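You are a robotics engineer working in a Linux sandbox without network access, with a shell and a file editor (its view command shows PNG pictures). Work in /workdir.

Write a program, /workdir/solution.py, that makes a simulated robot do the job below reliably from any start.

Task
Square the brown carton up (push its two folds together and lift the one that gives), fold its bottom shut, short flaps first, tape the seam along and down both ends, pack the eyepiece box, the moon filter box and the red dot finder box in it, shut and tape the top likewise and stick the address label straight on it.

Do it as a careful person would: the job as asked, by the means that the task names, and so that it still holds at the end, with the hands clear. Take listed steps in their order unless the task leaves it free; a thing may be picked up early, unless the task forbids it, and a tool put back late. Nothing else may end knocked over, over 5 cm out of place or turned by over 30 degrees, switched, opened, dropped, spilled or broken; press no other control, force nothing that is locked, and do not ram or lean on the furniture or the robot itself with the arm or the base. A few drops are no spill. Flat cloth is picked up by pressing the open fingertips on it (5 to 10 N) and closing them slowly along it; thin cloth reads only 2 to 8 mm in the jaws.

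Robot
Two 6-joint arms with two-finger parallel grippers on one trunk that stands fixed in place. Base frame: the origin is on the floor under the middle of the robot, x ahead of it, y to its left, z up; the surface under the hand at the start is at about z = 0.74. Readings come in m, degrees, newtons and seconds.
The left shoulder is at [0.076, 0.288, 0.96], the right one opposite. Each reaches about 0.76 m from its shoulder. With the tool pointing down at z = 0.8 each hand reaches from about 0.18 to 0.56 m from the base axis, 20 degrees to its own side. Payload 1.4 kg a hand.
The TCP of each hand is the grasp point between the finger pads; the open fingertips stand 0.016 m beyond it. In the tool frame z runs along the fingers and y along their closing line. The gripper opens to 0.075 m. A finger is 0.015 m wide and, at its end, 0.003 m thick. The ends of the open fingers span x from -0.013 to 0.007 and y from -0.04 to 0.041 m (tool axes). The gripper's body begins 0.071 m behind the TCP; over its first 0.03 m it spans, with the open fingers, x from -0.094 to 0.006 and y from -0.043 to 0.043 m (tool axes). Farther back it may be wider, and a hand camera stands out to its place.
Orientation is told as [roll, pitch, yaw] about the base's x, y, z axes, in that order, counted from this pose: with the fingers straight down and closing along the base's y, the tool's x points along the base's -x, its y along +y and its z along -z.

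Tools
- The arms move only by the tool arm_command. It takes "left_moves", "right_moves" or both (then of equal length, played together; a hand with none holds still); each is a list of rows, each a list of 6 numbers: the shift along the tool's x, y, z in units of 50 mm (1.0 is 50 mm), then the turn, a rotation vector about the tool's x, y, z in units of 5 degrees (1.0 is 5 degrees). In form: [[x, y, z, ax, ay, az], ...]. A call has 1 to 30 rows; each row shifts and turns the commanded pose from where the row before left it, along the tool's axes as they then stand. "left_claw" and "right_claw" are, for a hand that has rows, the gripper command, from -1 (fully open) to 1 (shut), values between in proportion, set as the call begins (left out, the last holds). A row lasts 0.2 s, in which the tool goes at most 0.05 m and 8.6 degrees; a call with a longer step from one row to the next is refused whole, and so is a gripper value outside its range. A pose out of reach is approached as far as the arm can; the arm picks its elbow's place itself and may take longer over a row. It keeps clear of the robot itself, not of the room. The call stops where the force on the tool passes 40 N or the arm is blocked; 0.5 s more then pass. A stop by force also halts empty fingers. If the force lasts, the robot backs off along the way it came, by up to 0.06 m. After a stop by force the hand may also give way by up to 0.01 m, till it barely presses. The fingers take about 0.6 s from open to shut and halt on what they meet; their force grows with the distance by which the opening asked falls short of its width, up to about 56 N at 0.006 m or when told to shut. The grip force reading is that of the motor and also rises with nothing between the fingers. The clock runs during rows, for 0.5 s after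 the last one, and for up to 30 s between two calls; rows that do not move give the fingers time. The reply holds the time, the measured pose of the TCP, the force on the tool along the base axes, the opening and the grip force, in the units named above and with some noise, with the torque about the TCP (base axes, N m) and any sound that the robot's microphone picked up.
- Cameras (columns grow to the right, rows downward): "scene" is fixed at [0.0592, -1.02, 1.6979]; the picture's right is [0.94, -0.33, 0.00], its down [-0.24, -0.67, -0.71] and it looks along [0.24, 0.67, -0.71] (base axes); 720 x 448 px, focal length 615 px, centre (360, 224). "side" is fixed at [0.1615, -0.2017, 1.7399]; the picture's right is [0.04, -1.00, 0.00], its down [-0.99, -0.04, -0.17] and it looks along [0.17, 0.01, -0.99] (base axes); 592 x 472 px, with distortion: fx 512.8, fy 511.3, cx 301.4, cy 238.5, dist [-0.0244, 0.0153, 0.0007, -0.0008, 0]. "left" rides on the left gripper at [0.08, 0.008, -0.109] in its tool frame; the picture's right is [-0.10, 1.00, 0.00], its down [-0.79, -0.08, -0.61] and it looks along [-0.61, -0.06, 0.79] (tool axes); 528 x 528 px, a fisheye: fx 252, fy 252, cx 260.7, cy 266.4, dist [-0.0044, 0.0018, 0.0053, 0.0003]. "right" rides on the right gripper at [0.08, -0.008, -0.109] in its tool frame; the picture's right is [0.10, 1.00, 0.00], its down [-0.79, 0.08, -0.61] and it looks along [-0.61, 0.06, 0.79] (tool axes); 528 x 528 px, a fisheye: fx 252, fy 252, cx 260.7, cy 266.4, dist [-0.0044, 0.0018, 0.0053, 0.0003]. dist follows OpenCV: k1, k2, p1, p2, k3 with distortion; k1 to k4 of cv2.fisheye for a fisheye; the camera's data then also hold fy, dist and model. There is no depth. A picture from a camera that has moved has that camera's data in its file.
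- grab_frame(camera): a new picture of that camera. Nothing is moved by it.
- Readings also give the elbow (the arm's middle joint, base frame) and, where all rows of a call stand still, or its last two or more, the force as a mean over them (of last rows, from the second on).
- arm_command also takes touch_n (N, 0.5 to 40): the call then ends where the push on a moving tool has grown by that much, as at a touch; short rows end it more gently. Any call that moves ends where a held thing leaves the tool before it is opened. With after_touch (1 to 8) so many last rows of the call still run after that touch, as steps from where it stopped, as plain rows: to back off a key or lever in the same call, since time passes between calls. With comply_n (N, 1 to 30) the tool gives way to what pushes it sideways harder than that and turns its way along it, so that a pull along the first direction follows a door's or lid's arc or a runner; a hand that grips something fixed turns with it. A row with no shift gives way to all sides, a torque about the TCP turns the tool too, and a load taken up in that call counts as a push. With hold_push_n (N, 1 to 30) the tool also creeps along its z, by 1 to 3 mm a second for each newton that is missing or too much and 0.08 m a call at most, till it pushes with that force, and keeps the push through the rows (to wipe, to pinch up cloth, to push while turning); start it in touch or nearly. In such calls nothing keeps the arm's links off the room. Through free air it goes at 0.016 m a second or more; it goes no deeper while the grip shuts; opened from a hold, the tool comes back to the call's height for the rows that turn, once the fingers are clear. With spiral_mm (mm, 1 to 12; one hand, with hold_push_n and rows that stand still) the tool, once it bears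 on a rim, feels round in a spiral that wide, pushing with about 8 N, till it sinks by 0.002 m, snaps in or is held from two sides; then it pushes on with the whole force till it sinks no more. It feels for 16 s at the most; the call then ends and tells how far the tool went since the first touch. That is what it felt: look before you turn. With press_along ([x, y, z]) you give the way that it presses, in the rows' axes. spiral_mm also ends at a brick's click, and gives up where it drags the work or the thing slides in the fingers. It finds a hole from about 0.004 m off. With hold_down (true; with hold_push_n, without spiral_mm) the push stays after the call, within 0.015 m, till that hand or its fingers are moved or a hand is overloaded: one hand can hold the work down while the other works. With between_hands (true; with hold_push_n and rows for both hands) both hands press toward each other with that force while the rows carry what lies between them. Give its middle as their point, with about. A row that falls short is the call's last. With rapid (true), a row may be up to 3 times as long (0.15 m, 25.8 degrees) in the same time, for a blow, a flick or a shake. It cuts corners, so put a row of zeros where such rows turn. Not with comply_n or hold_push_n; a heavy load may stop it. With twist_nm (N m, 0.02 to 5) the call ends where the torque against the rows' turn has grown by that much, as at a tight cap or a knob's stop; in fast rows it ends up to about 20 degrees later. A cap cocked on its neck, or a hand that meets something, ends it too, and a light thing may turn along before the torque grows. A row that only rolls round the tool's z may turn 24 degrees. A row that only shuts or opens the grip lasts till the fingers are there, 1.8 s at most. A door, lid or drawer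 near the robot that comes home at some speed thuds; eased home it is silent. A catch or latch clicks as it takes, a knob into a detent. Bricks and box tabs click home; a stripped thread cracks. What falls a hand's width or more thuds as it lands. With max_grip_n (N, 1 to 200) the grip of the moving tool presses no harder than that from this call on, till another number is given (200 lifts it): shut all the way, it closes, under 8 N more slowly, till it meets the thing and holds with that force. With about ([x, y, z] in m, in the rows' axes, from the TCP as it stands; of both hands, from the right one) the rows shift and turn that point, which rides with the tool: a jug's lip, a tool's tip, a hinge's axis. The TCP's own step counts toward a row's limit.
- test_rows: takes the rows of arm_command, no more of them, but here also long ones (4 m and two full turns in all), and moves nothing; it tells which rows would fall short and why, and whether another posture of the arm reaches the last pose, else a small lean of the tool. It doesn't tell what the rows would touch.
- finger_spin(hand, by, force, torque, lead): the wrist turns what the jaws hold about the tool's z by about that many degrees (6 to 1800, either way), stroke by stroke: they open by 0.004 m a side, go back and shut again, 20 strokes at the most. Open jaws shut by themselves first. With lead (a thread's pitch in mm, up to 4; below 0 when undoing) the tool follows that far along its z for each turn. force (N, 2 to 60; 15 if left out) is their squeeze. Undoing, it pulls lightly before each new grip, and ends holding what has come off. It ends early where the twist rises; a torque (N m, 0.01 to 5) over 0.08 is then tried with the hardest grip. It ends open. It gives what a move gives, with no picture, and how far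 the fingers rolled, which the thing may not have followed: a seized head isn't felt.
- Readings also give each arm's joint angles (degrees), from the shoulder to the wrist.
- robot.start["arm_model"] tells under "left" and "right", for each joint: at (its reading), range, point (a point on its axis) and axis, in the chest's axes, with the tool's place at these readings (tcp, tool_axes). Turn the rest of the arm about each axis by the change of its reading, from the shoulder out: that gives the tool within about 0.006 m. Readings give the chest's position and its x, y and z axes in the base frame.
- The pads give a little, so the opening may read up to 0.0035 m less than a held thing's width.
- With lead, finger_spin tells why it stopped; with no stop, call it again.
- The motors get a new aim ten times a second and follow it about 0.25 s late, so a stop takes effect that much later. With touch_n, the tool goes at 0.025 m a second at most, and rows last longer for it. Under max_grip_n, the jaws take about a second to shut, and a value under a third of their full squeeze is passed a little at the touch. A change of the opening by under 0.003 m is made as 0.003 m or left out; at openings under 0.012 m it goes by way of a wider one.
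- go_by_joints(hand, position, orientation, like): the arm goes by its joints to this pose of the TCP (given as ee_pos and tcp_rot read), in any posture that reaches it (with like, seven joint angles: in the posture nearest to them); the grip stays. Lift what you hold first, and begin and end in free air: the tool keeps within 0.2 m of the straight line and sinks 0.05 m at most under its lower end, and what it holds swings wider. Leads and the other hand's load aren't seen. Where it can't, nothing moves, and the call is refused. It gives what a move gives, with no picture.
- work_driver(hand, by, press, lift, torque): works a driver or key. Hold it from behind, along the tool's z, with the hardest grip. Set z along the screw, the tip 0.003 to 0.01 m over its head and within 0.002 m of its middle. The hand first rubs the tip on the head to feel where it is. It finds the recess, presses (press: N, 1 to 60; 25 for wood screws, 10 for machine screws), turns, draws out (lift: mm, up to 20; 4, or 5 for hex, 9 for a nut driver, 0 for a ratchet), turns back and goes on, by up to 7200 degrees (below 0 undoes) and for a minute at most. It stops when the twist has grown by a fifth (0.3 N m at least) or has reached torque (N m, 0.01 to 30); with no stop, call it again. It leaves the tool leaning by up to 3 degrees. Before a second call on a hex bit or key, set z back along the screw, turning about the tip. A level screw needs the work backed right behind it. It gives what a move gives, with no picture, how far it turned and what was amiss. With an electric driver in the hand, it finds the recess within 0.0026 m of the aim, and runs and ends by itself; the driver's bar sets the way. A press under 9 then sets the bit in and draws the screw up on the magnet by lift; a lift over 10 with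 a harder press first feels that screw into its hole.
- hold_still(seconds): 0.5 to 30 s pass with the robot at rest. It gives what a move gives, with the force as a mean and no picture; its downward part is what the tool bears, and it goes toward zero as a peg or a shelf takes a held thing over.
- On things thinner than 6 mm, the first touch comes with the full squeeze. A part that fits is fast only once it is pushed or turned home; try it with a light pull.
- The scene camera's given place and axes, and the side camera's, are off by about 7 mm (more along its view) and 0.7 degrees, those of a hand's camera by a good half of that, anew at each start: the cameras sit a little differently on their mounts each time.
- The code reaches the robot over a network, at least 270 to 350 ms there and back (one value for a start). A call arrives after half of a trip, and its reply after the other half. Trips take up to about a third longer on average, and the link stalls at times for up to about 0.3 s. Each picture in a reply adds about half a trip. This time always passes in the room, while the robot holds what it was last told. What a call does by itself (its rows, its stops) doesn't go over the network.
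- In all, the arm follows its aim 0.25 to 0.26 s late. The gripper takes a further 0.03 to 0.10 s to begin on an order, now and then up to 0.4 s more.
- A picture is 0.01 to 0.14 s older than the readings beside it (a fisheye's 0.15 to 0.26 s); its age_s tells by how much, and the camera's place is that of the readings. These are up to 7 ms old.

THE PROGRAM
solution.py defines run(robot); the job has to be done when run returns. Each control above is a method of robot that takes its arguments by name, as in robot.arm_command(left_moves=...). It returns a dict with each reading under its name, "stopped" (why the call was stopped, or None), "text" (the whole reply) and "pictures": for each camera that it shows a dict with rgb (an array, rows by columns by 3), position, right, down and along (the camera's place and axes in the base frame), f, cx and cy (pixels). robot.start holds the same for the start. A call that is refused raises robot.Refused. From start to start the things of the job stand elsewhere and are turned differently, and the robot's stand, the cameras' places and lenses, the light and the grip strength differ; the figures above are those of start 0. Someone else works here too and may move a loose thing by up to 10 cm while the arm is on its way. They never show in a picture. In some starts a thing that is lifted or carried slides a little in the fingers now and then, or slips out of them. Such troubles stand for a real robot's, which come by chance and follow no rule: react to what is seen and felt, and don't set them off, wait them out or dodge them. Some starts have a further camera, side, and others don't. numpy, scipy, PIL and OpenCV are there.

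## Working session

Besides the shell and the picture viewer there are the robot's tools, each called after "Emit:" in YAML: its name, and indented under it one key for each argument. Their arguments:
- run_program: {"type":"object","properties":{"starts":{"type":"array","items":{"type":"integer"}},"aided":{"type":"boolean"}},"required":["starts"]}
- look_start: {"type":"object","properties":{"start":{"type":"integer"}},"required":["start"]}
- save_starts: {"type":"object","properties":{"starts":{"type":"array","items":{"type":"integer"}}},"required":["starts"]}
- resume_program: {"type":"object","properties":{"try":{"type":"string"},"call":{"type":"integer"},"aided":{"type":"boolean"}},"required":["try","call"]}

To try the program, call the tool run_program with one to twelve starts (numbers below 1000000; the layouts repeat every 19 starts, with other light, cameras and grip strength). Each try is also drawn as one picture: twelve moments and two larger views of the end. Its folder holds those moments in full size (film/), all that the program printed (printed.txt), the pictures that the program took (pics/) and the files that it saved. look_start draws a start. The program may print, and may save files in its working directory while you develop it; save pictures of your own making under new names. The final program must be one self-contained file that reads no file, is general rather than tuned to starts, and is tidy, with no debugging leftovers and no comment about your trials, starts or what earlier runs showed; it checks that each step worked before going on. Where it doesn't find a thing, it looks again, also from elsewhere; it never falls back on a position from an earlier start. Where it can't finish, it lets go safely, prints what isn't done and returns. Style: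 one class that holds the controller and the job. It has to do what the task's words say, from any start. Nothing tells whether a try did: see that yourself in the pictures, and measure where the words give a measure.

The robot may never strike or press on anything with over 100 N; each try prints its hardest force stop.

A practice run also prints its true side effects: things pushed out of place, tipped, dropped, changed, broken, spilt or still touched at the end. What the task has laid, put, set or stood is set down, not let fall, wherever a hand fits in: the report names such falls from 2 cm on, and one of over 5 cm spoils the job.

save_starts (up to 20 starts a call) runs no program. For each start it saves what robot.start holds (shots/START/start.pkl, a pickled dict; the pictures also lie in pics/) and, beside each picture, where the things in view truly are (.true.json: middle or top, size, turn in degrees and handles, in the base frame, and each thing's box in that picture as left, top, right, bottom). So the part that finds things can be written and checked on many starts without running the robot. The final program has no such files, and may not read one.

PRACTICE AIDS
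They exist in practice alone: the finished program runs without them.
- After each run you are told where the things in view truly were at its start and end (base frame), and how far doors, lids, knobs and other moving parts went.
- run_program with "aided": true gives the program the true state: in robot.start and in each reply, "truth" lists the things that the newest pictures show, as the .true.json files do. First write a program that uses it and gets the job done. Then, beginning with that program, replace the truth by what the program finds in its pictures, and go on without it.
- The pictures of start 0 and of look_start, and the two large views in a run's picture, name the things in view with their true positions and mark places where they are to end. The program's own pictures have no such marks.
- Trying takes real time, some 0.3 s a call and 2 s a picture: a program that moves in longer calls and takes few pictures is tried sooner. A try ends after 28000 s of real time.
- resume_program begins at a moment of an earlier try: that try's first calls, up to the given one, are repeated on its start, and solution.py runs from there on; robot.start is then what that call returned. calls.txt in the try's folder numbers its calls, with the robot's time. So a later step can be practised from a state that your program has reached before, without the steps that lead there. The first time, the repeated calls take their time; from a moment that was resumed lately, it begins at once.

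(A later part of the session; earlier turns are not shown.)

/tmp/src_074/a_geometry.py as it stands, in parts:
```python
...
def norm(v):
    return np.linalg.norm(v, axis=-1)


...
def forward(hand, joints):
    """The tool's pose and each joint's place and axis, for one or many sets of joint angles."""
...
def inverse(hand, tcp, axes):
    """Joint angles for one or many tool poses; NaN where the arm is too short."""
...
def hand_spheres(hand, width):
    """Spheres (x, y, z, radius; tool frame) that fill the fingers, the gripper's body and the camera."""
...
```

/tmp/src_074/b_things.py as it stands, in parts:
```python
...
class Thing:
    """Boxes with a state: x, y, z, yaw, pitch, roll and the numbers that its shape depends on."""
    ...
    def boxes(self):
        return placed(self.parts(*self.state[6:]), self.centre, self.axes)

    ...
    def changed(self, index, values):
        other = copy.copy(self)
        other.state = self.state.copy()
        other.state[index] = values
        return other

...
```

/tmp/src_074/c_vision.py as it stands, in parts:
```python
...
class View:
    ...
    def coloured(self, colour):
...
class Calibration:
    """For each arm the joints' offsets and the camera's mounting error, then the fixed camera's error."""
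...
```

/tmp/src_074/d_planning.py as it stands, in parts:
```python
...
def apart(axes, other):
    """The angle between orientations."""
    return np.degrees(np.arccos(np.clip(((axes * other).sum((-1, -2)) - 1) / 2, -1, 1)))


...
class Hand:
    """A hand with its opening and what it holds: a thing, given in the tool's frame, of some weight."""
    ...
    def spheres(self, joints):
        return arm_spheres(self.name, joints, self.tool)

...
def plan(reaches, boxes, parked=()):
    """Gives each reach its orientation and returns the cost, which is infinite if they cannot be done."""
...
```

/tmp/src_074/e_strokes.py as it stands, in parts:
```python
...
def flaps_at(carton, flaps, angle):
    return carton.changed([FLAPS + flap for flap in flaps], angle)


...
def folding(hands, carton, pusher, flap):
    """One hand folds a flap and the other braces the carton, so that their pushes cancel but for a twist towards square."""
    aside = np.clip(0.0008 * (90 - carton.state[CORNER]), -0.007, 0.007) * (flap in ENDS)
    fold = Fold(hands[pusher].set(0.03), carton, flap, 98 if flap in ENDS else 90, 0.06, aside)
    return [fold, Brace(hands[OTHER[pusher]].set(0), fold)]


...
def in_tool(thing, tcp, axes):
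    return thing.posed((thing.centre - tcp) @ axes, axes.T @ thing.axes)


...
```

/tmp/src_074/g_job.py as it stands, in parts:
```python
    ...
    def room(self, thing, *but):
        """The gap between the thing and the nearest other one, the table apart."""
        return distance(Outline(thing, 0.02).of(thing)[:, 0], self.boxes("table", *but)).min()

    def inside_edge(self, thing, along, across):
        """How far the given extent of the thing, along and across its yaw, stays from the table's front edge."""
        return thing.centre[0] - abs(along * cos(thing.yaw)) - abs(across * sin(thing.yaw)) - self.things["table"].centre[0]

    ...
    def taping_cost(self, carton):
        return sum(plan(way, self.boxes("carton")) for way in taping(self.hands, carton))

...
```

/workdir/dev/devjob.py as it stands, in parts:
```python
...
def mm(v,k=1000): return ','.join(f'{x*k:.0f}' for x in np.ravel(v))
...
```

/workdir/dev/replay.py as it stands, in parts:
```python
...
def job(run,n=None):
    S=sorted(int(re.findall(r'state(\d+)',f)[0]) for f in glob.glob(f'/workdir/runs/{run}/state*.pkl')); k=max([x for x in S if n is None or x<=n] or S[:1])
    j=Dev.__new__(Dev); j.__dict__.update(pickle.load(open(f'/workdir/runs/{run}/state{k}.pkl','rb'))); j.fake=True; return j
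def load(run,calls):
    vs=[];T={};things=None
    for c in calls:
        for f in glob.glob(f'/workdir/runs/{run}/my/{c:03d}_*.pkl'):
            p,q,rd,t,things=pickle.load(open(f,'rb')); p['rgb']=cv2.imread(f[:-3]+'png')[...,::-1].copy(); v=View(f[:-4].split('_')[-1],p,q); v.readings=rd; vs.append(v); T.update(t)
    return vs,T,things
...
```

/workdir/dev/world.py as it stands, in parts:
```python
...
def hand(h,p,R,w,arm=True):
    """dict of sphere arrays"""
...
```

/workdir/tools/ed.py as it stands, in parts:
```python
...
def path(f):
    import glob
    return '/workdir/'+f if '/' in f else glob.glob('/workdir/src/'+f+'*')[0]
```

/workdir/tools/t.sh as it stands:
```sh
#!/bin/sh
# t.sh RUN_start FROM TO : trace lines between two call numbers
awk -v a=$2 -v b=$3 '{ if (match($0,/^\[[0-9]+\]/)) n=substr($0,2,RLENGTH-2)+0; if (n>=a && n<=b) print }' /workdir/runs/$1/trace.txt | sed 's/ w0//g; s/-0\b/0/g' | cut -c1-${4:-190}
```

```bash
cd /workdir; ls runs/074_start1 | grep -v state | head; ls runs/074_start1/film; cat dev/replay.py | head -50; cat tools/dry.sh; cat dev/dryrun.py | head -60
```

```text
calls.txt
film
film.png
log.pkl
my
pics
printed.txt
solution.py
trace.txt
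00_0s.png
01_272s.png
02_611s.png
03_908s.png
04_1106s.png
05_1187s.png
06_1367s.png
07_1503s.png
08_1610s.png
09_1715s.png
10_1824s.png
11_1937s.png
"""offline access to the views that a run saved"""
import sys,glob,re; sys.path.insert(0,'/workdir/dev')
from devjob import *
from lab import overlay,grid
def job(run,n=None):
    S=sorted(int(re.findall(r'state(\d+)',f)[0]) for f in glob.glob(f'/workdir/runs/{run}/state*.pkl')); k=max([x for x in S if n is None or x<=n] or S[:1])
    j=Dev.__new__(Dev); j.__dict__.update(pickle.load(open(f'/workdir/runs/{run}/state{k}.pkl','rb'))); j.fake=True; return j
def load(run,calls):
    vs=[];T={};things=None
    for c in calls:
        for f in glob.glob(f'/workdir/runs/{run}/my/{c:03d}_*.pkl'):
            p,q,rd,t,things=pickle.load(open(f,'rb')); p['rgb']=cv2.imread(f[:-3]+'png')[...,::-1].copy(); v=View(f[:-4].split('_')[-1],p,q); v.readings=rd; vs.append(v); T.update(t)
    return vs,T,things
def looks(run): return [int(os.path.basename(f)[:3]) for f in sorted(glob.glob(f'/workdir/runs/{run}/my/*_scene.pkl'))]
#!/bin/sh
# dry.sh LAYOUTS_A LAYOUTS_B STEPS [width]
cd /workdir; python dev/dryrun.py $1 $3 > /tmp/o1 2>&1 &
python dev/dryrun.py $2 $3 > /tmp/o2 2>&1; wait
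cat /tmp/o1 /tmp/o2 | grep -v "^==" | tr '\n' ' ' | sed -E 's/LAYOUT/\n/g; s/  */ /g; s#/t[0-9]+a-?[0-9]+c-?[0-9]+##g; s/ [0-9]+ ([a-z_]{3,6}) ([lr][0-9i])/ \1 \2/g' | cut -c1-${4:-300}
"""python dev/dryrun.py LAYOUTS[:AFTER_STAGE] [LAST] - kinematic dry run"""
import sys; sys.path.insert(0,'/workdir/dev')
from fake import *; from devjob import *
def dry(n,stage): return pickle.load(open(f'/tmp/dry/{n}_{stage}.pkl','rb'))
if __name__=='__main__':
  for a in sys.argv[1].split(','):
    n,*st=map(int,a.split(':'))
    print('LAYOUT',n); j=dry(n,st[0]) if st else Dev(Fake(n)); j.t0=time.process_time(); ok=j.go(None,int(sys.argv[2]) if len(sys.argv)>2 else 99); print('->',ok,j.stage,round(j.reading['time']),j.n,round(time.process_time()-j.t0),flush=True)
```

View /workdir/runs/074_start1/film/01_272s.png

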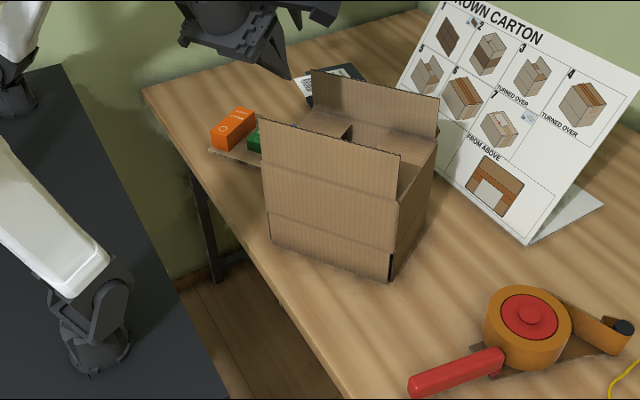

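```bash
cd /workdir; cat > /tmp/p1.py <<'E'
import sys; sys.path.insert(0,'/workdir/dev')
from replay import *
j=job('074_start1',117)
for k,t in j.things.items(): print(k,mm(t.centre),round(t.yaw))
c0=j.carton
print('x y yaw room inside | tape foldFAR foldNEAR short over')
for x in (.36,.40,.44,.48):
  for y in (-.22,-.18,-.14,-.10):
    for yaw in (122,130):
        c=c0.changed([0,1,3],(x,y,yaw)); room=j.room(c,'carton'); ins=j.inside_edge(c,.11,.08)
        if room<.02 or ins<-.03: continue
        B=j.boxes('carton')
        f=[min(plan(folding(j.hands,cc,n,fl),B) for n in HANDS) for cc,fl in ((c,FAR),(flaps_at(c,[FAR],50),NEAR))]
        print(x,y,yaw,mm(room),mm(ins),'|',round(j.taping_cost(c),1),np.round(f,1))
E
python /tmp/p1.py
```

```text
table 305,453,740 0
wall 305,453,740 0
eyepiece box 483,24,771 -58
moon filter box 447,84,762 -58
red dot finder box 410,144,769 -58
board 446,83,744 -59
gun 523,-503,769 -10
feeder 621,134,815 -100
sign 694,-171,740 0
carton 484,-202,866 121
x y yaw room inside | tape foldFAR foldNEAR short over
0.44 -0.22 122 66 9 | 3.8 [3.8 0.2]
0.44 -0.22 130 68 3 | inf [1.9 0.3]
0.44 -0.18 122 26 9 | 0.7 [3.3 0.2]
0.44 -0.18 130 29 3 | 2.5 [1.1 0.3]
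0.48 -0.22 122 78 49 | 6.2 [8.1 0.2]
0.48 -0.22 130 70 43 | 10.1 [5.9 0.3]
0.48 -0.18 122 43 49 | 8.3 [7.1 0.3]
0.48 -0.18 130 35 43 | 3.1 [3.8 0.3]
```

```bash
cd /workdir; cat > /tmp/p2.py <<'E'
import sys; sys.path.insert(0,'/workdir/dev')
from replay import *
def recs(f):
    with open(f,'rb') as h:
        while True:
            try: yield pickle.load(h)
            except EOFError: return
rows=[]
for f in sorted(glob.glob('/workdir/runs/07*/log.pkl')+glob.glob('/workdir/runs/06[5-9]*/log.pkl')):
    for n,control,aim,r in recs(f):
        if control!='arm_command': continue
        for h in HANDS:
            axes=Rotation.from_euler("xyz", r[f"{h}_tcp_rot"], degrees=True).as_matrix() @ TOOL_DOWN
            q=inverse(h,vec(*r[f"{h}_ee_pos"]),axes); A=forward(h,aim[h])
            lag=norm(A.tcp-vec(*r[f"{h}_ee_pos"])); st=r['stopped'] or ''
            bl='blocked' in st and f'({h}' in r['text'].split('stopped in')[-1][:30]
            if (lag>.095 and not st and 'out of reach' not in r['text']) or bl: rows.append((bl,f.split('/')[3],n,h[0],lag,float(apart(A.axes,axes)),np.degrees(aim[h]-q)))
B=[r for r in rows if r[0]]; N=[r for r in rows if not r[0]]
print('blocked')
for r in B: print(r[1],r[2],r[3],mm(r[4]),round(r[5]),mm(r[6],1))
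print('not blocked',len(N))
for r in sorted(N,key=lambda r:-r[4])[:12]+sorted(N,key=lambda r:-r[5])[:8]: print(r[1],r[2],r[3],mm(r[4]),round(r[5]),mm(r[6],1))
print(np.abs([r[6] for r in N]).max(0))
E
python /tmp/p2.py
```

```text
blocked
067_start2 285 r 112 23 1,2,3,16,-6,2
067_start8 96 r 106 22 2,2,3,13,-8,4
068_start17 45 l 46 2 -2,12,-7,-7,-2,-2
068_start2 54 r 129 35 5,-1,-1,-4,-35,9
071_start1 27 l 177 36 6,-3,-4,-25,-17,7
071_start1 129 l 124 24 5,3,2,13,-9,3
071_start1 151 l 119 24 5,2,2,13,-10,3
071_start1 198 l 117 24 5,3,3,13,-9,3
072_start1 27 l 177 36 6,-3,-5,-24,-17,7
072_start1 129 l 111 20 5,3,1,8,-10,4
072_start1 152 l 108 21 4,2,1,13,-9,3
072_start1 199 l 121 21 5,3,2,9,-11,4
072_start1 226 l 114 22 5,3,3,12,-7,2
074_start1 27 l 179 36 6,-3,-5,-25,-17,7
074_start1 126 l 106 19 5,3,0,7,-10,4
074_start1 148 l 108 21 5,3,1,10,-10,3
074_start1 177 l 115 23 5,2,2,12,-10,4
074_start1 274 l 164 29 -0,7,5,17,2,-0
not blocked 330
074_start12 27 l 140 31 5,-3,-5,-19,-17,5
071_start7 27 r 136 29 7,-0,0,2,-28,6
068_start5 27 l 135 28 7,-1,-4,-13,-21,5
071_start5 27 l 132 27 7,-1,-4,-14,-19,6
074_start7 27 r 132 28 7,-0,0,2,-28,6
072_start7 27 r 131 28 7,-0,0,2,-28,6
071_start7 27 l 131 27 7,-1,-3,-15,-19,6
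072_start8 27 l 131 27 7,-1,-3,-13,-20,5
072_start7 27 l 131 28 6,-1,-4,-16,-19,5
074_start0 27 l 130 27 6,-2,-4,-16,-18,6
074_start8 27 l 130 27 6,-1,-4,-14,-20,5
074_start7 27 l 130 28 6,-2,-3,-16,-19,5
074_start12 46 l 107 42 5,14,7,-16,25,-32
074_start12 27 l 140 31 5,-3,-5,-19,-17,5
072_start2 27 r 113 29 4,-1,-2,-8,-27,6
074_start2 35 r 115 29 4,-1,-2,-8,-27,6
071_start2 27 r 112 29 4,-1,-2,-8,-27,6
071_start7 27 r 136 29 7,-0,0,2,-28,6
074_start0 27 r 112 28 5,0,2,6,-27,6
068_start17 27 r 111 28 5,-0,2,7,-26,7
[11.582 15.494 23.237 18.983 28.054 31.575]
```

```bash
cd /workdir; cat > /tmp/p3.py <<'E'
import sys; sys.path.insert(0,'/workdir/dev')
from replay import *
def recs(f):
    with open(f,'rb') as h:
        while True:
            try: yield pickle.load(h)
            except EOFError: return
cal=Calibration(); H={h:Hand(h,cal,0) for h in HANDS}
held=in_tool(Thing(gun_parts, ZERO), *TAPING_GRIP); G=H[RIGHT].set(HANDLE,held)
def nm(hand,i):
    n=len(hand.tool); b=len(hand_spheres(hand.name,0))
    if i<52: return 'fing'
    if i<68: return 'body'
    if i<71: return 'motor'
    if i<b: return 'cam'
    if i<n: return 'gun'+mm((hand.tool[i,:3]-held.centre)@held.axes)
    return (['head']*2+['wrist']*2+['fore%d'%k for k in range(7)]+['elb']*2+['up']*6+['base']*2)[i-n]
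def gap(a,qa,b,qb):
    (A,ra),(B,rb)=a.spheres(qa),b.spheres(qb); D=norm(A[:,None]-B)-ra[:,None]-rb; i,k=np.unravel_index(D.argmin(),D.shape); return D.min(),nm(a,i),nm(b,k)
for f in sorted(glob.glob('/workdir/runs/07[1-4]*/log.pkl')):
    prev=None; last=-9; lo=[]
    for n,control,aim,r in recs(f):
        if control!='arm_command': continue
        q={}
        for h in HANDS:
            axes=Rotation.from_euler("xyz", r[f"{h}_tcp_rot"], degrees=True).as_matrix() @ TOOL_DOWN
            q[h]=inverse(h,vec(*r[f"{h}_ee_pos"]),axes)
        w=r['right_grip_width']; R=G if .018<w<.026 else H[RIGHT].set(w); L=H[LEFT].set(r['left_grip_width'])
        meet='meet the other' in r['text']
        if meet:
            if n>last+3:
                g=[gap(L,a,R,b) for a,b in ((aim[LEFT],aim[RIGHT]),(q[LEFT],aim[RIGHT]),(q[LEFT],q[RIGHT]))]
                print(f.split('/')[3],n,re.findall(r'(left|right) hand out of reach.*?short by ([\d.]+)',r['text']),' | '.join(f'{d*1000:.0f} {a} {b}' for d,a,b in g))
            last=n
        elif R is G and n>last+8: lo.append((gap(L,aim[LEFT],R,aim[RIGHT]),n))
    if lo: print('     ok min',[(mm(g[0]),g[1],g[2],n) for g,n in sorted(lo)[:2]])
E
python /tmp/p3.py
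```

```text
     ok min [('11', 'body', 'gun130,-50,-26', 193), ('13', 'elb', 'gun-136,-27,-15', 197)]
     ok min [('-19', 'elb', 'gun-152,-7,-0', 613), ('3', 'fing', 'gun142,-61,-26', 609)]
     ok min [('16', 'body', 'gun142,-61,-26', 206), ('17', 'body', 'gun142,-61,-26', 264)]
     ok min [('2', 'body', 'gun153,-50,-26', 237), ('15', 'body', 'gun62,-35,-24', 236)]
     ok min [('2', 'body', 'gun142,-61,-26', 213), ('6', 'fing', 'gun81,36,-24', 203)]
072_start17 386 [('left', '0.014')] -27 elb head | -17 elb head | -12 elb head
     ok min [('-7', 'body', 'gun130,-50,-26', 587), ('-0', 'elb', 'gun-152,-7,-0', 586)]
     ok min [('0', 'fing', 'gun64,31,-26', 334), ('3', 'fing', 'gun64,31,-26', 401)]
072_start7 374 [('left', '0.005')] -19 elb head | -15 elb head | -9 elb head
     ok min [('-8', 'body', 'gun142,-61,-26', 594), ('-1', 'body', 'gun142,-39,-26', 598)]
     ok min [('-9', 'elb', 'gun-152,-7,-0', 503), ('-8', 'elb', 'gun-152,-27,0', 211)]
074_start1 420 [('right', '0.005')] -3 elb body | -4 fing gun142,-39,-26 | 16 fore3 gun-136,-27,-15
074_start1 493 [('right', '0.004')] 7 elb body | -4 fing gun130,-50,-26 | 9 body gun62,-35,-24
     ok min [('7', 'fing', 'gun64,31,-26', 414), ('10', 'fing', 'gun47,43,-27', 415)]
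     ok min [('-3', 'body', 'gun142,-39,-26', 217), ('4', 'body', 'gun130,-50,-26', 480)]
     ok min [('3', 'body', 'gun88,10,-24', 497), ('4', 'body', 'gun10,55,-24', 488)]
074_start7 107 [('left', '0.015')] 16 body body | -26 head body | -1 body body
074_start7 291 [('right', '0.006')] -24 elb gun-152,-27,0 | -3 body gun81,-16,-24 | 19 fing gun64,31,-26
074_start7 366 [('right', '0.008')] -20 elb fing | -7 fing gun88,10,-24 | 19 fing gun64,31,-26
     ok min [('-7', 'fing', 'gun142,-39,-26', 441), ('1', 'elb', 'gun-152,-27,0', 437)]
     ok min [('-7', 'body', 'gun88,10,-24', 552), ('-3', 'body', 'gun88,10,-24', 483)]
```

```bash
cd /workdir; cat dev/roller.py | head -30; python dev/roller.py 074_start7 211 217; python dev/roller.py 074_start7 272 279;  sed -n 120,175p dev/devjob.py
```

```text
import sys; sys.path.insert(0,'/workdir/dev')
from replay import *
run=sys.argv[1]; a,b=map(int,sys.argv[2:4])
j=job(run,a); L=[]
f=open(f'/workdir/runs/{run}/log.pkl','rb')
while 1:
    try: L.append(pickle.load(f))
    except EOFError: break
T=dict(j.T); held=in_tool(Thing(gun_parts, ZERO), *TAPING_GRIP)
for n,c,aim,r in L:
    for t in r.get('truth') or []: T[t['name'].replace('brown carton ','')]=t
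    if not a<=n<=b or c!='arm_command': continue
    j.reading=r; g=lambda k:vec(*T[k]['centre'])
    c=(g('brown carton')+g('back wall'))/2; x=unit((g('left wall')-g('right wall'))*(X+Y)); x*=np.sign(x[1]); A=np.column_stack([x,np.cross(Z,x),Z]); c[2]+=HINGE[0]+PLY
    arm=j.arm(RIGHT); G=arm.axes@held.axes; gc=g('red tape gun') if any(t['name']=='red tape gun' for t in r['truth']) else arm.tcp+arm.axes@held.centre
    v=A.T@G[:,0]; P=lambda p:mm((gc+G@p-c)@A)
    print(n,'roller',P(ROLLER),'blade',P(vec(.13,-.026,0)),'reel',P(REEL),'butt',P(BUTT),f'tilt {np.degrees(np.arctan2(-v[0],-v[2])):.0f}','F',mm((vec(*r['right_force'])+4.5*Z)@A,1),r.get('heard',''))
211 roller -118,11,-62 blade -144,10,-56 reel -198,9,29 butt -207,10,207 tilt -11 F -10,-1,1 
212 roller -117,3,-39 blade -143,3,-33 reel -197,3,52 butt -206,4,230 tilt -11 F -7,-0,0 rip
213 roller -117,6,-17 blade -143,5,-10 reel -197,5,74 butt -207,6,252 tilt -12 F -7,0,-0 rip
214 roller -121,3,-12 blade -146,3,-5 reel -198,3,81 butt -203,4,259 tilt -10 F -0,0,-1 
215 roller -107,-1,9 blade -133,-1,17 reel -183,0,104 butt -183,4,282 tilt -9 F -3,-3,2 
216 roller -118,4,-0 blade -143,4,8 reel -190,5,98 butt -184,5,276 tilt -7 F -2,0,4 rip
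217 roller -120,23,-27 blade -143,25,-14 reel -173,23,82 butt -135,10,256 tilt 4 F -9,-2,0 
272 roller -117,4,-13 blade -143,5,-6 reel -195,6,80 butt -200,10,258 tilt -10 F -7,-0,-2 rip
273 roller -121,6,-10 blade -146,6,-2 reel -196,8,85 butt -197,12,263 tilt -9 F -1,-0,-0 
274 roller -106,6,10 blade -131,7,18 reel -181,10,105 butt -180,14,283 tilt -8 F -2,-1,0 
275 roller -95,7,9 blade -121,8,17 reel -172,10,103 butt -175,13,281 tilt -10 F -3,-1,9 rip
276 roller -42,10,10 blade -67,10,19 reel -111,11,110 butt -99,12,287 tilt -5 F -1,-1,9 rip, rip
277 roller -42,9,10 blade -67,10,19 reel -111,11,110 butt -99,12,287 tilt -5 F -2,-1,10 
278 roller -42,10,10 blade -67,10,19 reel -111,11,110 butt -99,12,287 tilt -5 F -2,-1,9 
        red=Sight.redder; L=[]
        def spy(*a): L.append(red(*a)); return 1
        Sight.redder=spy; c=s.carton
        try: super().taped()
        finally: Sight.redder=red
        s.note('  taped '+mm(L,100)); return min(L)>.2
    def shows_label(s,label,sight):
        if s.fake: return False
        r=super().shows_label(label,sight); s.note(f'  shows {r}'); return r
    def check_label(s):
        if s.fake: return
        try: super().check_label()
        finally:
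            t=s.T['address label'] if 'address label' in s.T else None; l,sc=s.located
            s.note(f'  label sc{sc:.2f} skew {wrapped(l.yaw-s.carton.yaw-90,180):.1f} at {mm((l.centre-s.carton.centre)@s.carton.axes)}'+(f' true skew {wrapped(t["yaw"]-s.T["brown carton"]["yaw"]-90,180):.1f} z{mm(t["foot_top_z"])}' if t else ''))
    def survey(s):
        if s.fake:
            s.things.update(pickle.load(open('/workdir/dev/layouts.pkl','rb'))[s.robot.n%19]); c=s.things['sign'].centre+vec(-.385,.63,0)
            s.things.update(table=Thing(table_parts,c),wall=Thing(wall_parts,c)); return
        try: super().survey()
        finally:
            o='  survey'
            for k,n in(('eyepiece box',)*2,('gun','red tape gun'),('feeder','address label')):
                if n in s.T and k in s.things: o+=f' {k[:3]} {mm(s.things[k].centre[:2]-s.T[n]["centre"][:2])} y{wrapped(s.things[k].yaw-s.T[n]["yaw"],180):.0f}'
            if 'carton' in s.things: o+=f' car {mm((s.carton.centre-s.truth_carton()[0])[:2])} sign {mm(s.things["sign"].centre[:2])}'
            s.note(o)
    def begin(s,*reaches):
        d=lambda r:'-' if r.axes is None else f'{r.hand.name[0]}{r.cost:.1f}/t{np.degrees(np.arccos(-r.axes[2,2])):.0f}a{np.degrees(np.arctan2(-r.axes[1,2],-r.axes[0,2])):.0f}c{np.degrees(np.arctan2(r.axes[1,0],r.axes[0,0])):.0f}'
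        s.note(f'  {s.n} {s.caller()} '+' '.join(map(d,reaches)),99>max(r.cost for r in reaches)>(4 if s.fake else 7))
        super().begin(*reaches)
    def face(s,*a):
        n=s.n; super().face(*a)
        if s.n==n: s.note(f'UNFIN no look {n} {s.caller()}')
    def follow(s,steps,*a,**k):
        if s.fake: steps={r:[x._replace(force=ZERO) for x in (p[:1] if s.caller()=='push_f' and len(p)==2 else p)] for r,p in steps.items()}
        return super().follow(steps,*a,**k)
    def go(s,first=None,last=99):
        """steps by index, from the one after the saved stage"""
        S=s.steps(); first=(s.stage+1 if isinstance(s.stage,int) else 0) if first is None else first
        for i in range(first,min(last+1,len(S))):
            try:
                if not s.do(*S[i]): s.note(f'UNFINISHED {i} {S[i][0]}'); return False
            except Exception as e:
                import traceback; s.note(traceback.format_exc(),False); s.note(f'CRASH {i}: {e!r} at '+' < '.join(f'{f.name}:{f.lineno}' for f in traceback.extract_tb(e.__traceback__)[::-1][:4])); return False
            s.mark(i)
        return True
    def let_go(s):
        e=sys.exc_info()[1]; s.note(f'  let go at {s.n}',False)
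        if not s.fake: print('   at',s.n)
        if s.fake: raise KeyError('dry')
        super().let_go()
    def swing(s,cartons,pivot):
        s.note(f'  swing to {mm(cartons[-1].centre)} y{cartons[-1].yaw:.0f}'); super().swing(cartons,pivot)
    def bend(s,ways,seconds):
        ang=Fold.angle
        def spy(f,p):
```

```bash
cd /workdir; for s in 8 2 0 12; do echo == $s; grep -n "stowed\|lower_ " runs/074_start$s/trace.txt | grep -v "^[0-9]*:\[" | cut -c1-120; grep "moon =" runs/074_start$s/trace.txt | tail -4 | sed -E 's/\|r [^m]*(held|moon)/ \1/' | cut -c1-170; done
```

```text
== 8
322:  278 lower_ l0.3/t13a-92c90
335:  stowed 292 eye sc77 seen -1,-23 true 2,-26 z26 y-1 t0
349:  304 lower_ l1.3/t13a-90c90
362:  stowed 318 moo sc42 seen -53,-49 true -60,-48 z20 y0 t0
379:  333 lower_ l0.6/t8a-89c90
392:  stowed 347 red sc80 seen -6,-16 true -3,-19 z68 y0 t0
[480] 934 roll |l 390,25,854 e23,-31,58 F-1,3,17 w0  moon =479,-93,760,39,0 red d=420,-67,807,129,0 G=271,73,949,-60,87
[482] 940 lay_ta |l 395,20,855 e28,-36,59 F-1,1,15 w0  moon =495,-89,760,44,0 red d=434,-69,807,134,0 G=310,39,949,-56,89 bT=58
[484] 944 lay_ta |l 439,46,937 e-0,2,-1 F-3,1,-1 w0  moon =493,-89,760,45,0 red d=432,-69,807,135,0 fT=53
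[613] 1179 press |l 396,-23,871 e1,-0,4 F2,-2,-2 w0  moon =493,-87,760,46,0 addre=435,-63,856,-134,0
== 2
328:  281 lower_ l0.2/t13a-90c90
341:  stowed 295 eye sc65 seen 2,-28 true 5,-31 z26 y-1 t0
356:  308 lower_ l0.8/t0a-75c90
370:  stowed 323 moo sc59 seen -58,-42 true -54,-50 z20 y0 t1
384:  335 lower_ l0.5/t8a-89c90
396:  stowed 348 red sc58 seen -5,-18 true 1,-23 z68 y3 t0
[408] 819 bend |l 328,-13,882 e-12,20,-32 F-0,0,-1 w0  moon =439,-104,760,116,0 red d=390,-66,808,118,0 lT=89 rT=90
[418] 834 bend |l 402,-50,913 e40,7,9 F8,3,4 w30  moon =436,-105,760,117,0 red d=387,-68,807,119,0 fT=14
[419] 835 bend |l 395,-59,913 e44,4,18 F6,3,4 w30  moon =432,-113,760,116,0 red d=383,-75,807,118,0 fT=16
[494] 962 roll |l 373,4,853 e12,-26,53 F1,1,15 w0  moon =435,-117,760,118,0 red d=385,-81,807,120,0 G=276,82,959,-63,91
== 0
318:  274 lower_ l2.2/t8a-90c90
333:  stowed 290 eye sc56 seen 3,-30 true 5,-27 z26 y-1 t0
348:  303 lower_ l2.1/t13a-90c90
362:  stowed 318 moo sc54 seen -55,-43 true -56,-48 z20 y3 t0
377:  331 lower_ l1.2/t0a90c90
390:  stowed 345 red sc76 seen -2,-16 true -1,-18 z68 y2 t0
[434] 877 bend |l 436,-124,901 e44,10,24 F5,4,4 w30  moon =493,-170,760,125,0 fT=44
[452] 906 bend |l 480,-96,844 e8,2,2 F1,-0,-0 w0  moon =491,-169,760,125,0 red d=436,-138,807,124,0 bT=56
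[453] 908 bend |l 483,-94,843 e-2,0,-3 F-2,1,-1 w0  moon =489,-164,760,124,0 red d=434,-131,807,123,0 bT=72
[505] 1004 roll |l 422,-40,853 e20,-31,79 F-0,2,18 w0  moon =492,-166,760,124,0 red d=436,-135,807,124,0 G=314,25,956,-62,88
== 12
320:  275 lower_ l1.3/t13a-92c90
333:  stowed 289 eye sc78 seen 0,-25 true 2,-26 z26 y-1 t0
347:  301 lower_ l1.5/t0a-49c-90
361:  stowed 316 moo sc64 seen -57,-46 true -55,-50 z20 y1 t0
376:  329 lower_ l1.3/t1a76c90
391:  stowed 345 red sc61 seen -8,-17 true -3,-17 z68 y-1 t0
[402] 819 bend |l 400,-43,905 e33,13,18 F4,6,6 w30  moon =455,-86,760,129,0 red d=397,-66,807,128,0 fT=36
[404] 822 bend |l 389,-63,890 e24,7,23 F-0,5,7 w30  moon =454,-98,760,127,0 red d=396,-76,807,126,0 bT=2 fT=60
[423] 850 bend |l 446,-33,849 e0,3,3 F-2,1,0 w0  moon =456,-98,760,127,0 bT=56
[481] 955 roll |l 379,17,857 e25,-32,60 F-1,2,17 w0  moon =459,-102,760,129,0 red d=400,-80,807,127,0 G=266,73,956,-55,88
```

```bash
cd /workdir; for a in "8 309 314" "2 313 318" "0 308 313" "12 306 311" "7 532 537"; do set -- $a; tools/t.sh 074_start$1 $2 $3 260 | grep "^\[" | sed -E 's/\|r [-0-9,]* e[-0-9,]* F[-0-9,]*( w[0-9]+)?//'; echo; done
```

```text
[309] 663 settle |l 467,-72,884 e-3,1,-1 F-2,4,-1 w49  held 7,3,4 moon =469,-80,862,35,15
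[310] 664 settle |l 472,-77,898 e-2,-2,2 F1,-1,-1 w49  held 7,2,4 moon =473,-85,875,35,16
[311] 665 settle |l 469,-73,884 e-2,-1,-12 F3,-3,0 w49  held 6,2,5 moon =470,-81,860,35,15
[312] 667 lower_ |l 471,-75,821 e-2,-1,2 F-2,1,0 w49  held 9,4,3 moon =473,-81,800,35,11
[313] 668 set_do |l 472,-77,809 e1,-4,7 F0,0,0 w49  held 9,5,3 moon =475,-84,788,35,11
[314] 670 grip |l 471,-76,804 e0,-3,3 F-1,0,0 w51  moon =476,-84,760,34,0 rB=90

[314] 657 settle |l 428,-106,888 e-6,0,2 F-1,3,0 w44  held 13,4,0 moon =436,-109,871,114,20
[315] 658 settle |l 433,-110,893 e-4,-1,0 F-1,4,-1 w44  held 12,5,0 moon =440,-115,877,114,20
[316] 659 settle |l 431,-110,885 e-3,0,-11 F2,-5,-1 w44  held 13,3,3 moon =439,-112,866,114,20
[317] 662 lower_ |l 431,-114,815 e-1,-1,0 F-2,4,-1 w44  held 17,5,1 moon =442,-115,799,114,18
[318] 663 set_do |l 431,-114,805 e-1,-2,7 F0,0,0 w44  held 17,5,1 moon =442,-115,789,114,18

[309] 649 settle |l 387,-233,894 e-2,3,7 F-3,5,-1 w44  held 4,0,3 moon =383,-245,874,107,27
[310] 650 settle |l 382,-229,879 e0,6,-8 F3,-5,-1 w44  held 6,-2,5 moon =380,-239,857,107,26
[311] 652 settle |l 385,-233,894 e0,4,4 F-2,5,-2 w44  held 6,-1,4 moon =382,-244,873,107,27
[312] 654 lower_ |l 386,-235,819 e1,2,7 F0,-2,0 w44  held 7,-1,5 moon =385,-243,797,107,21
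[313] 656 set_do |l 386,-235,804 e1,1,8 F2,-2,-1 w44  held 8,-1,4 moon =385,-243,782,107,21

[307] 657 settle |l 443,-90,886 e-4,1,4 F1,-1,0 w44  held 4,-2,5 moon =445,-95,862,125,23
[308] 658 settle |l 448,-97,895 e-2,-1,5 F-2,4,-1 w44  held 3,-1,5 moon =450,-103,872,125,24
[309] 659 settle |l 445,-94,884 e-2,0,-6 F-1,0,0 w44  held 4,-2,5 moon =448,-99,861,124,23
[310] 662 lower_ |l 448,-96,813 e-1,-1,3 F-2,3,-1 w44  held 5,-1,5 moon =450,-99,790,124,20
[311] 663 set_do |l 448,-96,801 e0,-3,8 F-1,-1,1 w44  held 5,-1,5 moon =450,-99,778,124,20

[533] 1017 settle |l 500,-96,891 e-1,4,3 F0,0,-1 w44  held -7,2,-1 moon =513,-84,871,-26,24
[534] 1018 settle |l 496,-95,881 e-1,4,-9 F1,0,-1 w44  held -7,3,-1 moon =508,-83,861,-26,23
[535] 1019 settle |l 497,-97,891 e0,3,1 F-5,4,-1 w44  held -7,2,-1 moon =510,-85,871,-26,23
[536] 1021 lower_ |l 500,-98,814 e0,1,3 F-2,0,0 w44  held -5,2,0 moon =510,-87,794,-26,19
[537] 1022 set_do |l 502,-99,804 e3,-1,9 F-1,0,1 w44  held -5,3,-1 moon =512,-88,784,-26,20
```

```bash
cd /workdir; ls runs/074_start7/my | grep "^54" | tr '\n' ' '; python - <<'E'
import cv2,glob
a=cv2.imread(glob.glob('runs/074_start7/my/541_*.png')[0]); b=cv2.imread(glob.glob('runs/074_start7/my/542_*.png')[0])
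import numpy as np
cv2.imwrite('v/m.png',np.hstack([a,cv2.resize(b,(849,528))]))
E
sed -n 1,400p src/c_vision.py | grep -n "def \|^class "
```

```text
541_left.pkl 541_left.png 542_scene.pkl 542_scene.png 545_left.pkl 545_left.png 546_right.pkl 546_right.png 547_scene.pkl 547_scene.png 549_left.pkl 549_left.png 9:def sample(image, pixels):
16:def blur(image, sigma):
20:def gradients(image):
24:class View:
27:    def __init__(self, name, picture, joints):
41:    def eye(self):
45:    def axes(self):
48:    def nudged(self, step):
53:    def project(self, points):
68:    def rays(self, pixels):
77:    def mask(self, centres, radii):
88:    def sees(self, points, boxes=()):
93:    def sees_edges(self, edges, boxes):
98:    def coloured(self, colour):
109:    def crossings(self, points, ways):
114:    def edge_fit(self, points, ways, colour, sigma):
126:    def nearest_edges(self, pixels, normals, reach):
144:class Calibration:
149:    def __init__(self):
158:    def offsets(self, hand):
161:    def effect(self, view):
172:    def update(self, effect, observed, noise):
177:    def learn_mounting(self, views):
197:class Sight:
200:    def __init__(self, views, calibration):
209:    def with_errors(self, errors):
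212:    def teach(self, calibration):
216:    def solve(certainty, drift, slopes, misses, weights, scale):
225:    def tie(self):
241:        def skew(first, second, first_rays, second_rays):
261:    def share(self, points, colour, boxes=()):
266:    def redder(self, points, beside, normal):
275:    def spot(self, colour, radius, low, high):
286:    def scan(self, thing, index, values, others=()):
288:        def agreement(guess):
298:    def search(self, thing, spans, others=(), count=3):
325:    def fit(self, things, spreads, others=(), reaches=(7, 5, 4, 3, 2), keep=False):
371:    def locate(self, guesses, spans, spread=ON_TABLE, others=(), count=3):
```

View /workdir/v/m.png

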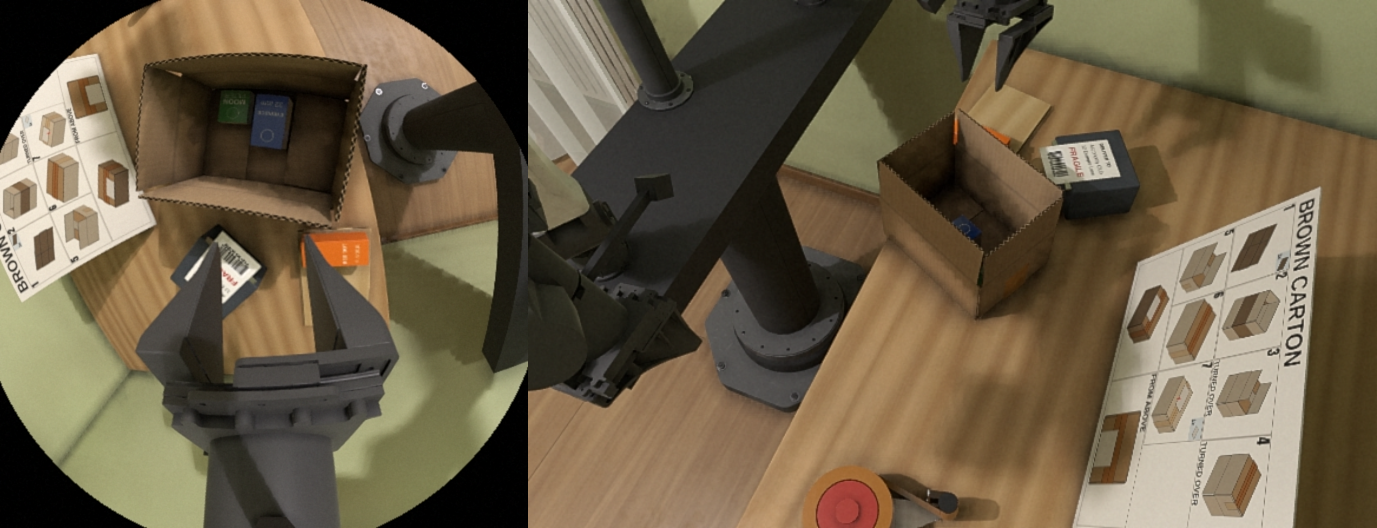

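```bash
cd /workdir; sed -n 1,8p src/c_vision.py; sed -n 96,108p src/c_vision.py; sed -n 260,285p src/c_vision.py; sed -n 355,381p src/c_vision.py; python - <<'E'
import sys; sys.path.insert(0,'/workdir/dev')
from replay import *
vs,T,th=load('074_start7',[541]); v=vs[0]; im=cv2.imread('runs/074_start7/my/541_left.png')
for x,y in((235,115),(228,112),(270,115),(215,140),(330,250)):
    p=im[y-2:y+3,x-2:x+3].mean((0,1)).astype(np.uint8); print(p[::-1],cv2.cvtColor(p[None,None],cv2.COLOR_BGR2HSV)[0,0],[round(float(v.coloured(c)[y,x]),2) for c in('green','blue','orange')])
E
```

```text
# ---------------------------------------------------------------- pictures

COLOURS = {"blue": (200, 245, 0.35), "green": (100, 170, 0.3), "orange": (16, 29, 0.7), "red": (-15, 14, 0.5)}
FAINT_EDGE, AREA = 0.025, 0.3
ON_TABLE = vec(0.01, 0.01, 0, 5)


        return facing

    def coloured(self, colour):
        if colour not in self.fields:
            hue, saturation, value = np.moveaxis(self.hsv, -1, 0)
            if colour == "white":
                mask = (saturation < 0.27) & (value > 0.6 * np.percentile(value, 98))
            else:
                low, high, least = COLOURS[colour]
                mask = ((hue - low) % 360 < high - low) & (saturation > least) & (value > 0.08)
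            self.fields[colour] = cv2.morphologyEx(np.float32(mask), cv2.MORPH_CLOSE, np.ones((5, 5), np.uint8))
        return self.fields[colour]


    def share(self, points, colour, boxes=()):
        """The share of the sightings of the points in which they have the colour."""
        seen = [sample(view.coloured(colour), view.project(points[view.sees(points, boxes)])) for view in self.views]
        return np.concatenate(seen + [[0]]).mean()

    def redder(self, points, beside, normal):
        """By how much all points of a face are redder than those beside them, in the view that shows that best."""
        contrasts = [0.0]
        for view in self.views:
            if unit(view.eye - points[0]) @ normal > 0.15 and view.sees(np.vstack([points, beside])).all():
                inner, outer = (np.log(sample(view.rgb, view.project(each)) + 10.0) @ vec(1, 0, -1) for each in (points, beside))
                contrasts.append(inner.min() - np.median(outer))
        return max(contrasts)

    def spot(self, colour, radius, low, high):
        """The place within the bounds that has the colour, that far around, in the most views."""
        grid = np.mgrid[tuple(slice(a, b + 1e-6, 0.008) for a, b in zip(low, high))].reshape(3, -1).T
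        votes, voters = 0, 0.5
        for view in self.views:
            pixels = view.project(grid)
            size = radius * view.focus[0] / np.clip(norm((vec(*low) + high) / 2 - view.eye), 0.3, 2)
            free = sample(view.free, pixels)
            votes, voters = votes + free * sample(blur(view.coloured(colour), 0.6 * size), pixels), voters + free
        return grid[np.argmax(votes / voters)]

                    misses.append(miss / zoom)
                    weights.append(strength * 0.3)
                    found.append(strength)
                scores.append(np.concatenate(found).mean())
            if not slopes:
                return things, scores
            step, total = self.solve(certainty, unknowns - prior, np.vstack(slopes), np.concatenate(misses),
                                     np.concatenate(weights), reach / 2.5)
            unknowns = unknowns + step
            things = [thing.changed(i, unknowns[first:][:len(i)]) for thing, i, first in zip(things, free, firsts)]
        if keep:
            self.errors = unknowns[:firsts[0]]
            self.certainty = np.linalg.inv(np.linalg.inv(total)[:firsts[0], :firsts[0]])
            self.views = self.with_errors(self.errors)
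        return things, scores

    def locate(self, guesses, spans, spread=ON_TABLE, others=(), count=3):
        """The best fit of a thing within (x, y, yaw) of one of the guesses, and its score."""
        likely = sorted((pair for guess in guesses for pair in self.search(guess, spans, others, count)), key=lambda pair: -pair[0])
        found = []
        for _, guess in likely[:count]:
            (thing,), (score,) = self.fit([guess], [spread], others)
            if thing.colour:
                score *= min(1, 0.2 + self.share(thing.face, thing.colour, thing.boxes + list(others)))
            found.append((thing, score))
        return max(found, key=lambda pair: pair[1])

[39 55 30] [ 49 116  55] [0.0, 0.0, 0.0]
[29 47 20] [ 50 146  47] [1.0, 0.0, 0.0]
[59 62 71] [113  43  71] [0.0, 0.0, 0.0]
[48 36 21] [ 17 143  48] [0.0, 0.0, 0.0]
[222 109  32] [ 12 218 222] [0.0, 0.0, 1.0]
```

```bash
cd /workdir; tools/t.sh 074_start1 269 283 230 | sed -E 's/ held[^A-Z]*//'; tools/t.sh 074_start1 396 401 230| sed -E 's/ held[^A-Z]*//';  tools/t.sh 074_start1 410 423 230| sed -E 's/ held[^A-Z]*//'
```

```text
[269] 479 travel |l 418,-173,996 e1,-5,-9 F1,-1,0 w72 |r 560,-415,1126 e5,-1,-35 F2,-1,-4 w22
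[270] 481 settle |l 418,-172,996 e1,-4,-9 F1,-1,0 w72 |r 557,-415,1047 e-3,1,-23 F0,0,-4 w22G=548,-430,993,110,92
[271] 482 settle |l 420,-173,1010 e0,-1,1 F-2,1,-1 w72 |r 559,-414,1046 e-5,-1,-22 F-2,1,-4 w22G=550,-431,992,109,92
[272] 483 settle |l 418,-173,1001 e-1,-2,-8 F3,-3,1 w72 |r 559,-413,1045 e-5,0,-22 F0,0,-2 w22
[273] 487 lay_ta |l 418,-173,944 e17,-32,70 F-2,1,8 w72 |r 559,-413,1044 e-5,0,-22 F0,1,-3 w22B=76 bB=74
[274] 490 lay_ta |l 427,-181,951 e54,-76,135 F-2,0,4 w54 |r 555,-413,1028 e-10,1,-39 F0,1,-4 w22B=71 G=542,-427,974,122,89
     > stopped in row 9 (left hand): the arm was blocked (hand on something outside); the commanded pose is now the measured one
[275] 493 roll |l 427,-181,951 e0,0,0 F0,0,3 w54 |r 526,-357,1030 e12,-17,-12 F2,-3,-4 w22C=346,-195,866,-64,90 G=510,-366,976,127,90 W=87
[276] 495 roll |l 427,-180,952 e0,1,1 F0,0,3 w54 |r 535,-347,1064 e5,-12,-19 F0,-1,-4 w22G=521,-357,1010,124,91
[277] 496 roll |l 426,-180,951 e-1,1,0 F0,-1,3 w54 |r 533,-342,1090 e2,-8,-18 F-1,1,-5 w22G=517,-351,1036,125,91
[278] 498 roll |l 426,-180,952 e-1,1,1 F1,0,3 w54 |r 555,-371,1107 e-7,5,-13 F-1,0,-3 w22G=548,-385,1054,105,93
[279] 500 roll_o |l 426,-180,952 e-1,1,1 F0,0,2 w54 |r 530,-354,1124 e-3,1,-20 F2,-1,-3 w22G=525,-373,1072,93,94
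[280] 502 roll |l 426,-180,952 e-1,1,1 F0,1,2 w54 |r 526,-355,1091 e-5,0,-5 F0,-1,-3 w22B=69 G=515,-372,1039,122,90
[281] 505 roll |l 426,-180,952 e-1,1,1 F0,1,4 w54 |r 497,-305,1080 e1,-13,-18 F2,-3,-3 w22C=345,-193,866,-64,90 G=487,-329,1030,156,87
  let go at 281
[282] 506 let_go |l 410,-158,976 e-10,5,-33 F-2,2,-1 w54 |r 477,-313,1127 e-6,2,-33 F0,0,-6 w22B=53 fB=55 G=471,-336,1078,154,90
  282 put rinf/t10a179c0
[283] 512 travel |l 410,-157,977 e-9,6,-32 F-1,0,0 w54 |r 478,-581,839 e3,-8,-3 F-1,1,-4 w22C=342,-186,866,-65,90 G=505,-540,846,36,4
[396] 743 settle |l 446,-139,1001 e0,-1,-3 F0,0,-1 w72 |r 607,-368,1043 e-1,-2,-38 F2,0,-4 w22
[397] 746 lay_ta |l 442,-135,940 e14,-23,48 F1,-2,9 w72 |r 607,-367,1043 e-1,-2,-38 F2,-1,-4 w22B=84 bB=84 fT=0
[398] 748 lay_ta |l 440,-134,931 e40,-54,101 F0,0,16 w53 |r 607,-367,1043 e-1,-2,-38 F0,-1,-4 w22B=90 bB=90
[399] 752 roll |l 440,-134,931 e40,-54,101 F-1,0,16 w53 |r 589,-347,1042 e31,-54,-5 F6,-8,-4 w22G=581,-367,987,114,91
[400] 754 roll |l 440,-134,931 e40,-54,101 F-2,1,17 w53 |r 593,-343,1066 e28,-52,-25 F4,-7,-4 w22G=586,-363,1010,111,91
     > heard: rip
[401] 755 roll |l 439,-133,931 e40,-53,101 F-2,2,17 w53 |r 592,-343,1090 e28,-52,-25 F3,-5,-6 w22C=420,-233,867,-58,90 G=585,-363,1034,111,91
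     > heard: rip
[410] 771 travel |l 536,-75,1006 e1,0,10 F0,0,1 |r 542,-266,1119 e4,-2,16 F2,-1,4 w22
[411] 773 roll |l 537,-74,1006 e2,1,9 F1,0,1 |r 484,-167,1124 e10,-2,28 F1,0,4 w22G=488,-197,1080,-51,92
     > heard: rip, rip
[412] 776 roll |l 537,-74,1005 e2,1,9 F1,1,1 |r 438,-91,1114 e7,-1,26 F1,-2,2 w22G=447,-129,1079,-54,92
     > heard: rip
[413] 778 roll |l 537,-74,1005 e2,1,9 F0,1,1 |r 402,-31,1097 e5,-4,24 F2,-2,3 w22G=414,-74,1070,-56,92
     > heard: rip
[414] 779 settle |l 493,-103,998 e3,0,-8 F3,-1,-1 |r 402,-31,1097 e5,-4,24 F0,0,5 w22
[415] 780 settle |l 492,-103,999 e2,0,-14 F0,0,0 |r 402,-31,1097 e5,-4,24 F0,-1,4 w22
[416] 783 lay_ta |l 485,-98,921 e23,-21,105 F-1,2,15 |r 402,-31,1096 e5,-4,24 F1,0,3 w22
[417] 785 roll |l 485,-98,921 e23,-21,105 F-1,1,15 |r 399,-23,1094 e4,-5,6 F0,-1,1 w22G=409,-67,1068,-57,92
     > heard: rip
[418] 786 roll |l 485,-98,921 e23,-21,105 F-2,1,16 |r 393,-15,1094 e4,-6,6 F0,-2,2 w22G=404,-58,1068,-57,92
[419] 787 roll |l 485,-98,922 e23,-21,105 F-1,1,16 |r 385,0,1069 e-1,-3,-20 F1,-1,-4 w22G=393,-43,1039,-62,88
  edge 419 bias -3,-9,4
[420] 788 roll |l 485,-98,921 e23,-21,105 F-1,2,16 |r 382,13,1063 e0,-12,-20 F0,-1,-4 w22G=393,-30,1036,-59,89
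     > right hand out of reach, approached as far as the arm can: row 2 (row 2: the arm would meet the other arm; short by 0.005 m and 2.0 degrees)
[421] 790 roll |l 485,-98,921 e22,-21,105 F-1,2,15 |r 393,-8,1069 e-1,5,6 F-1,0,-4 w22G=399,-55,1055,-63,92
     > heard: rip, snap
[422] 792 roll |l 485,-98,921 e23,-21,105 F-2,1,15 |r 410,-8,1050 e7,2,44 F0,2,4 w22G=416,-58,1040,-63,94
     > heard: rip
[423] 796 lay_ta |l 485,-98,921 e23,-21,105 F-2,2,16 |r 446,-71,1114 e1,-7,11 F0,0,-1 w22G=454,-108,1078,-49,100
```

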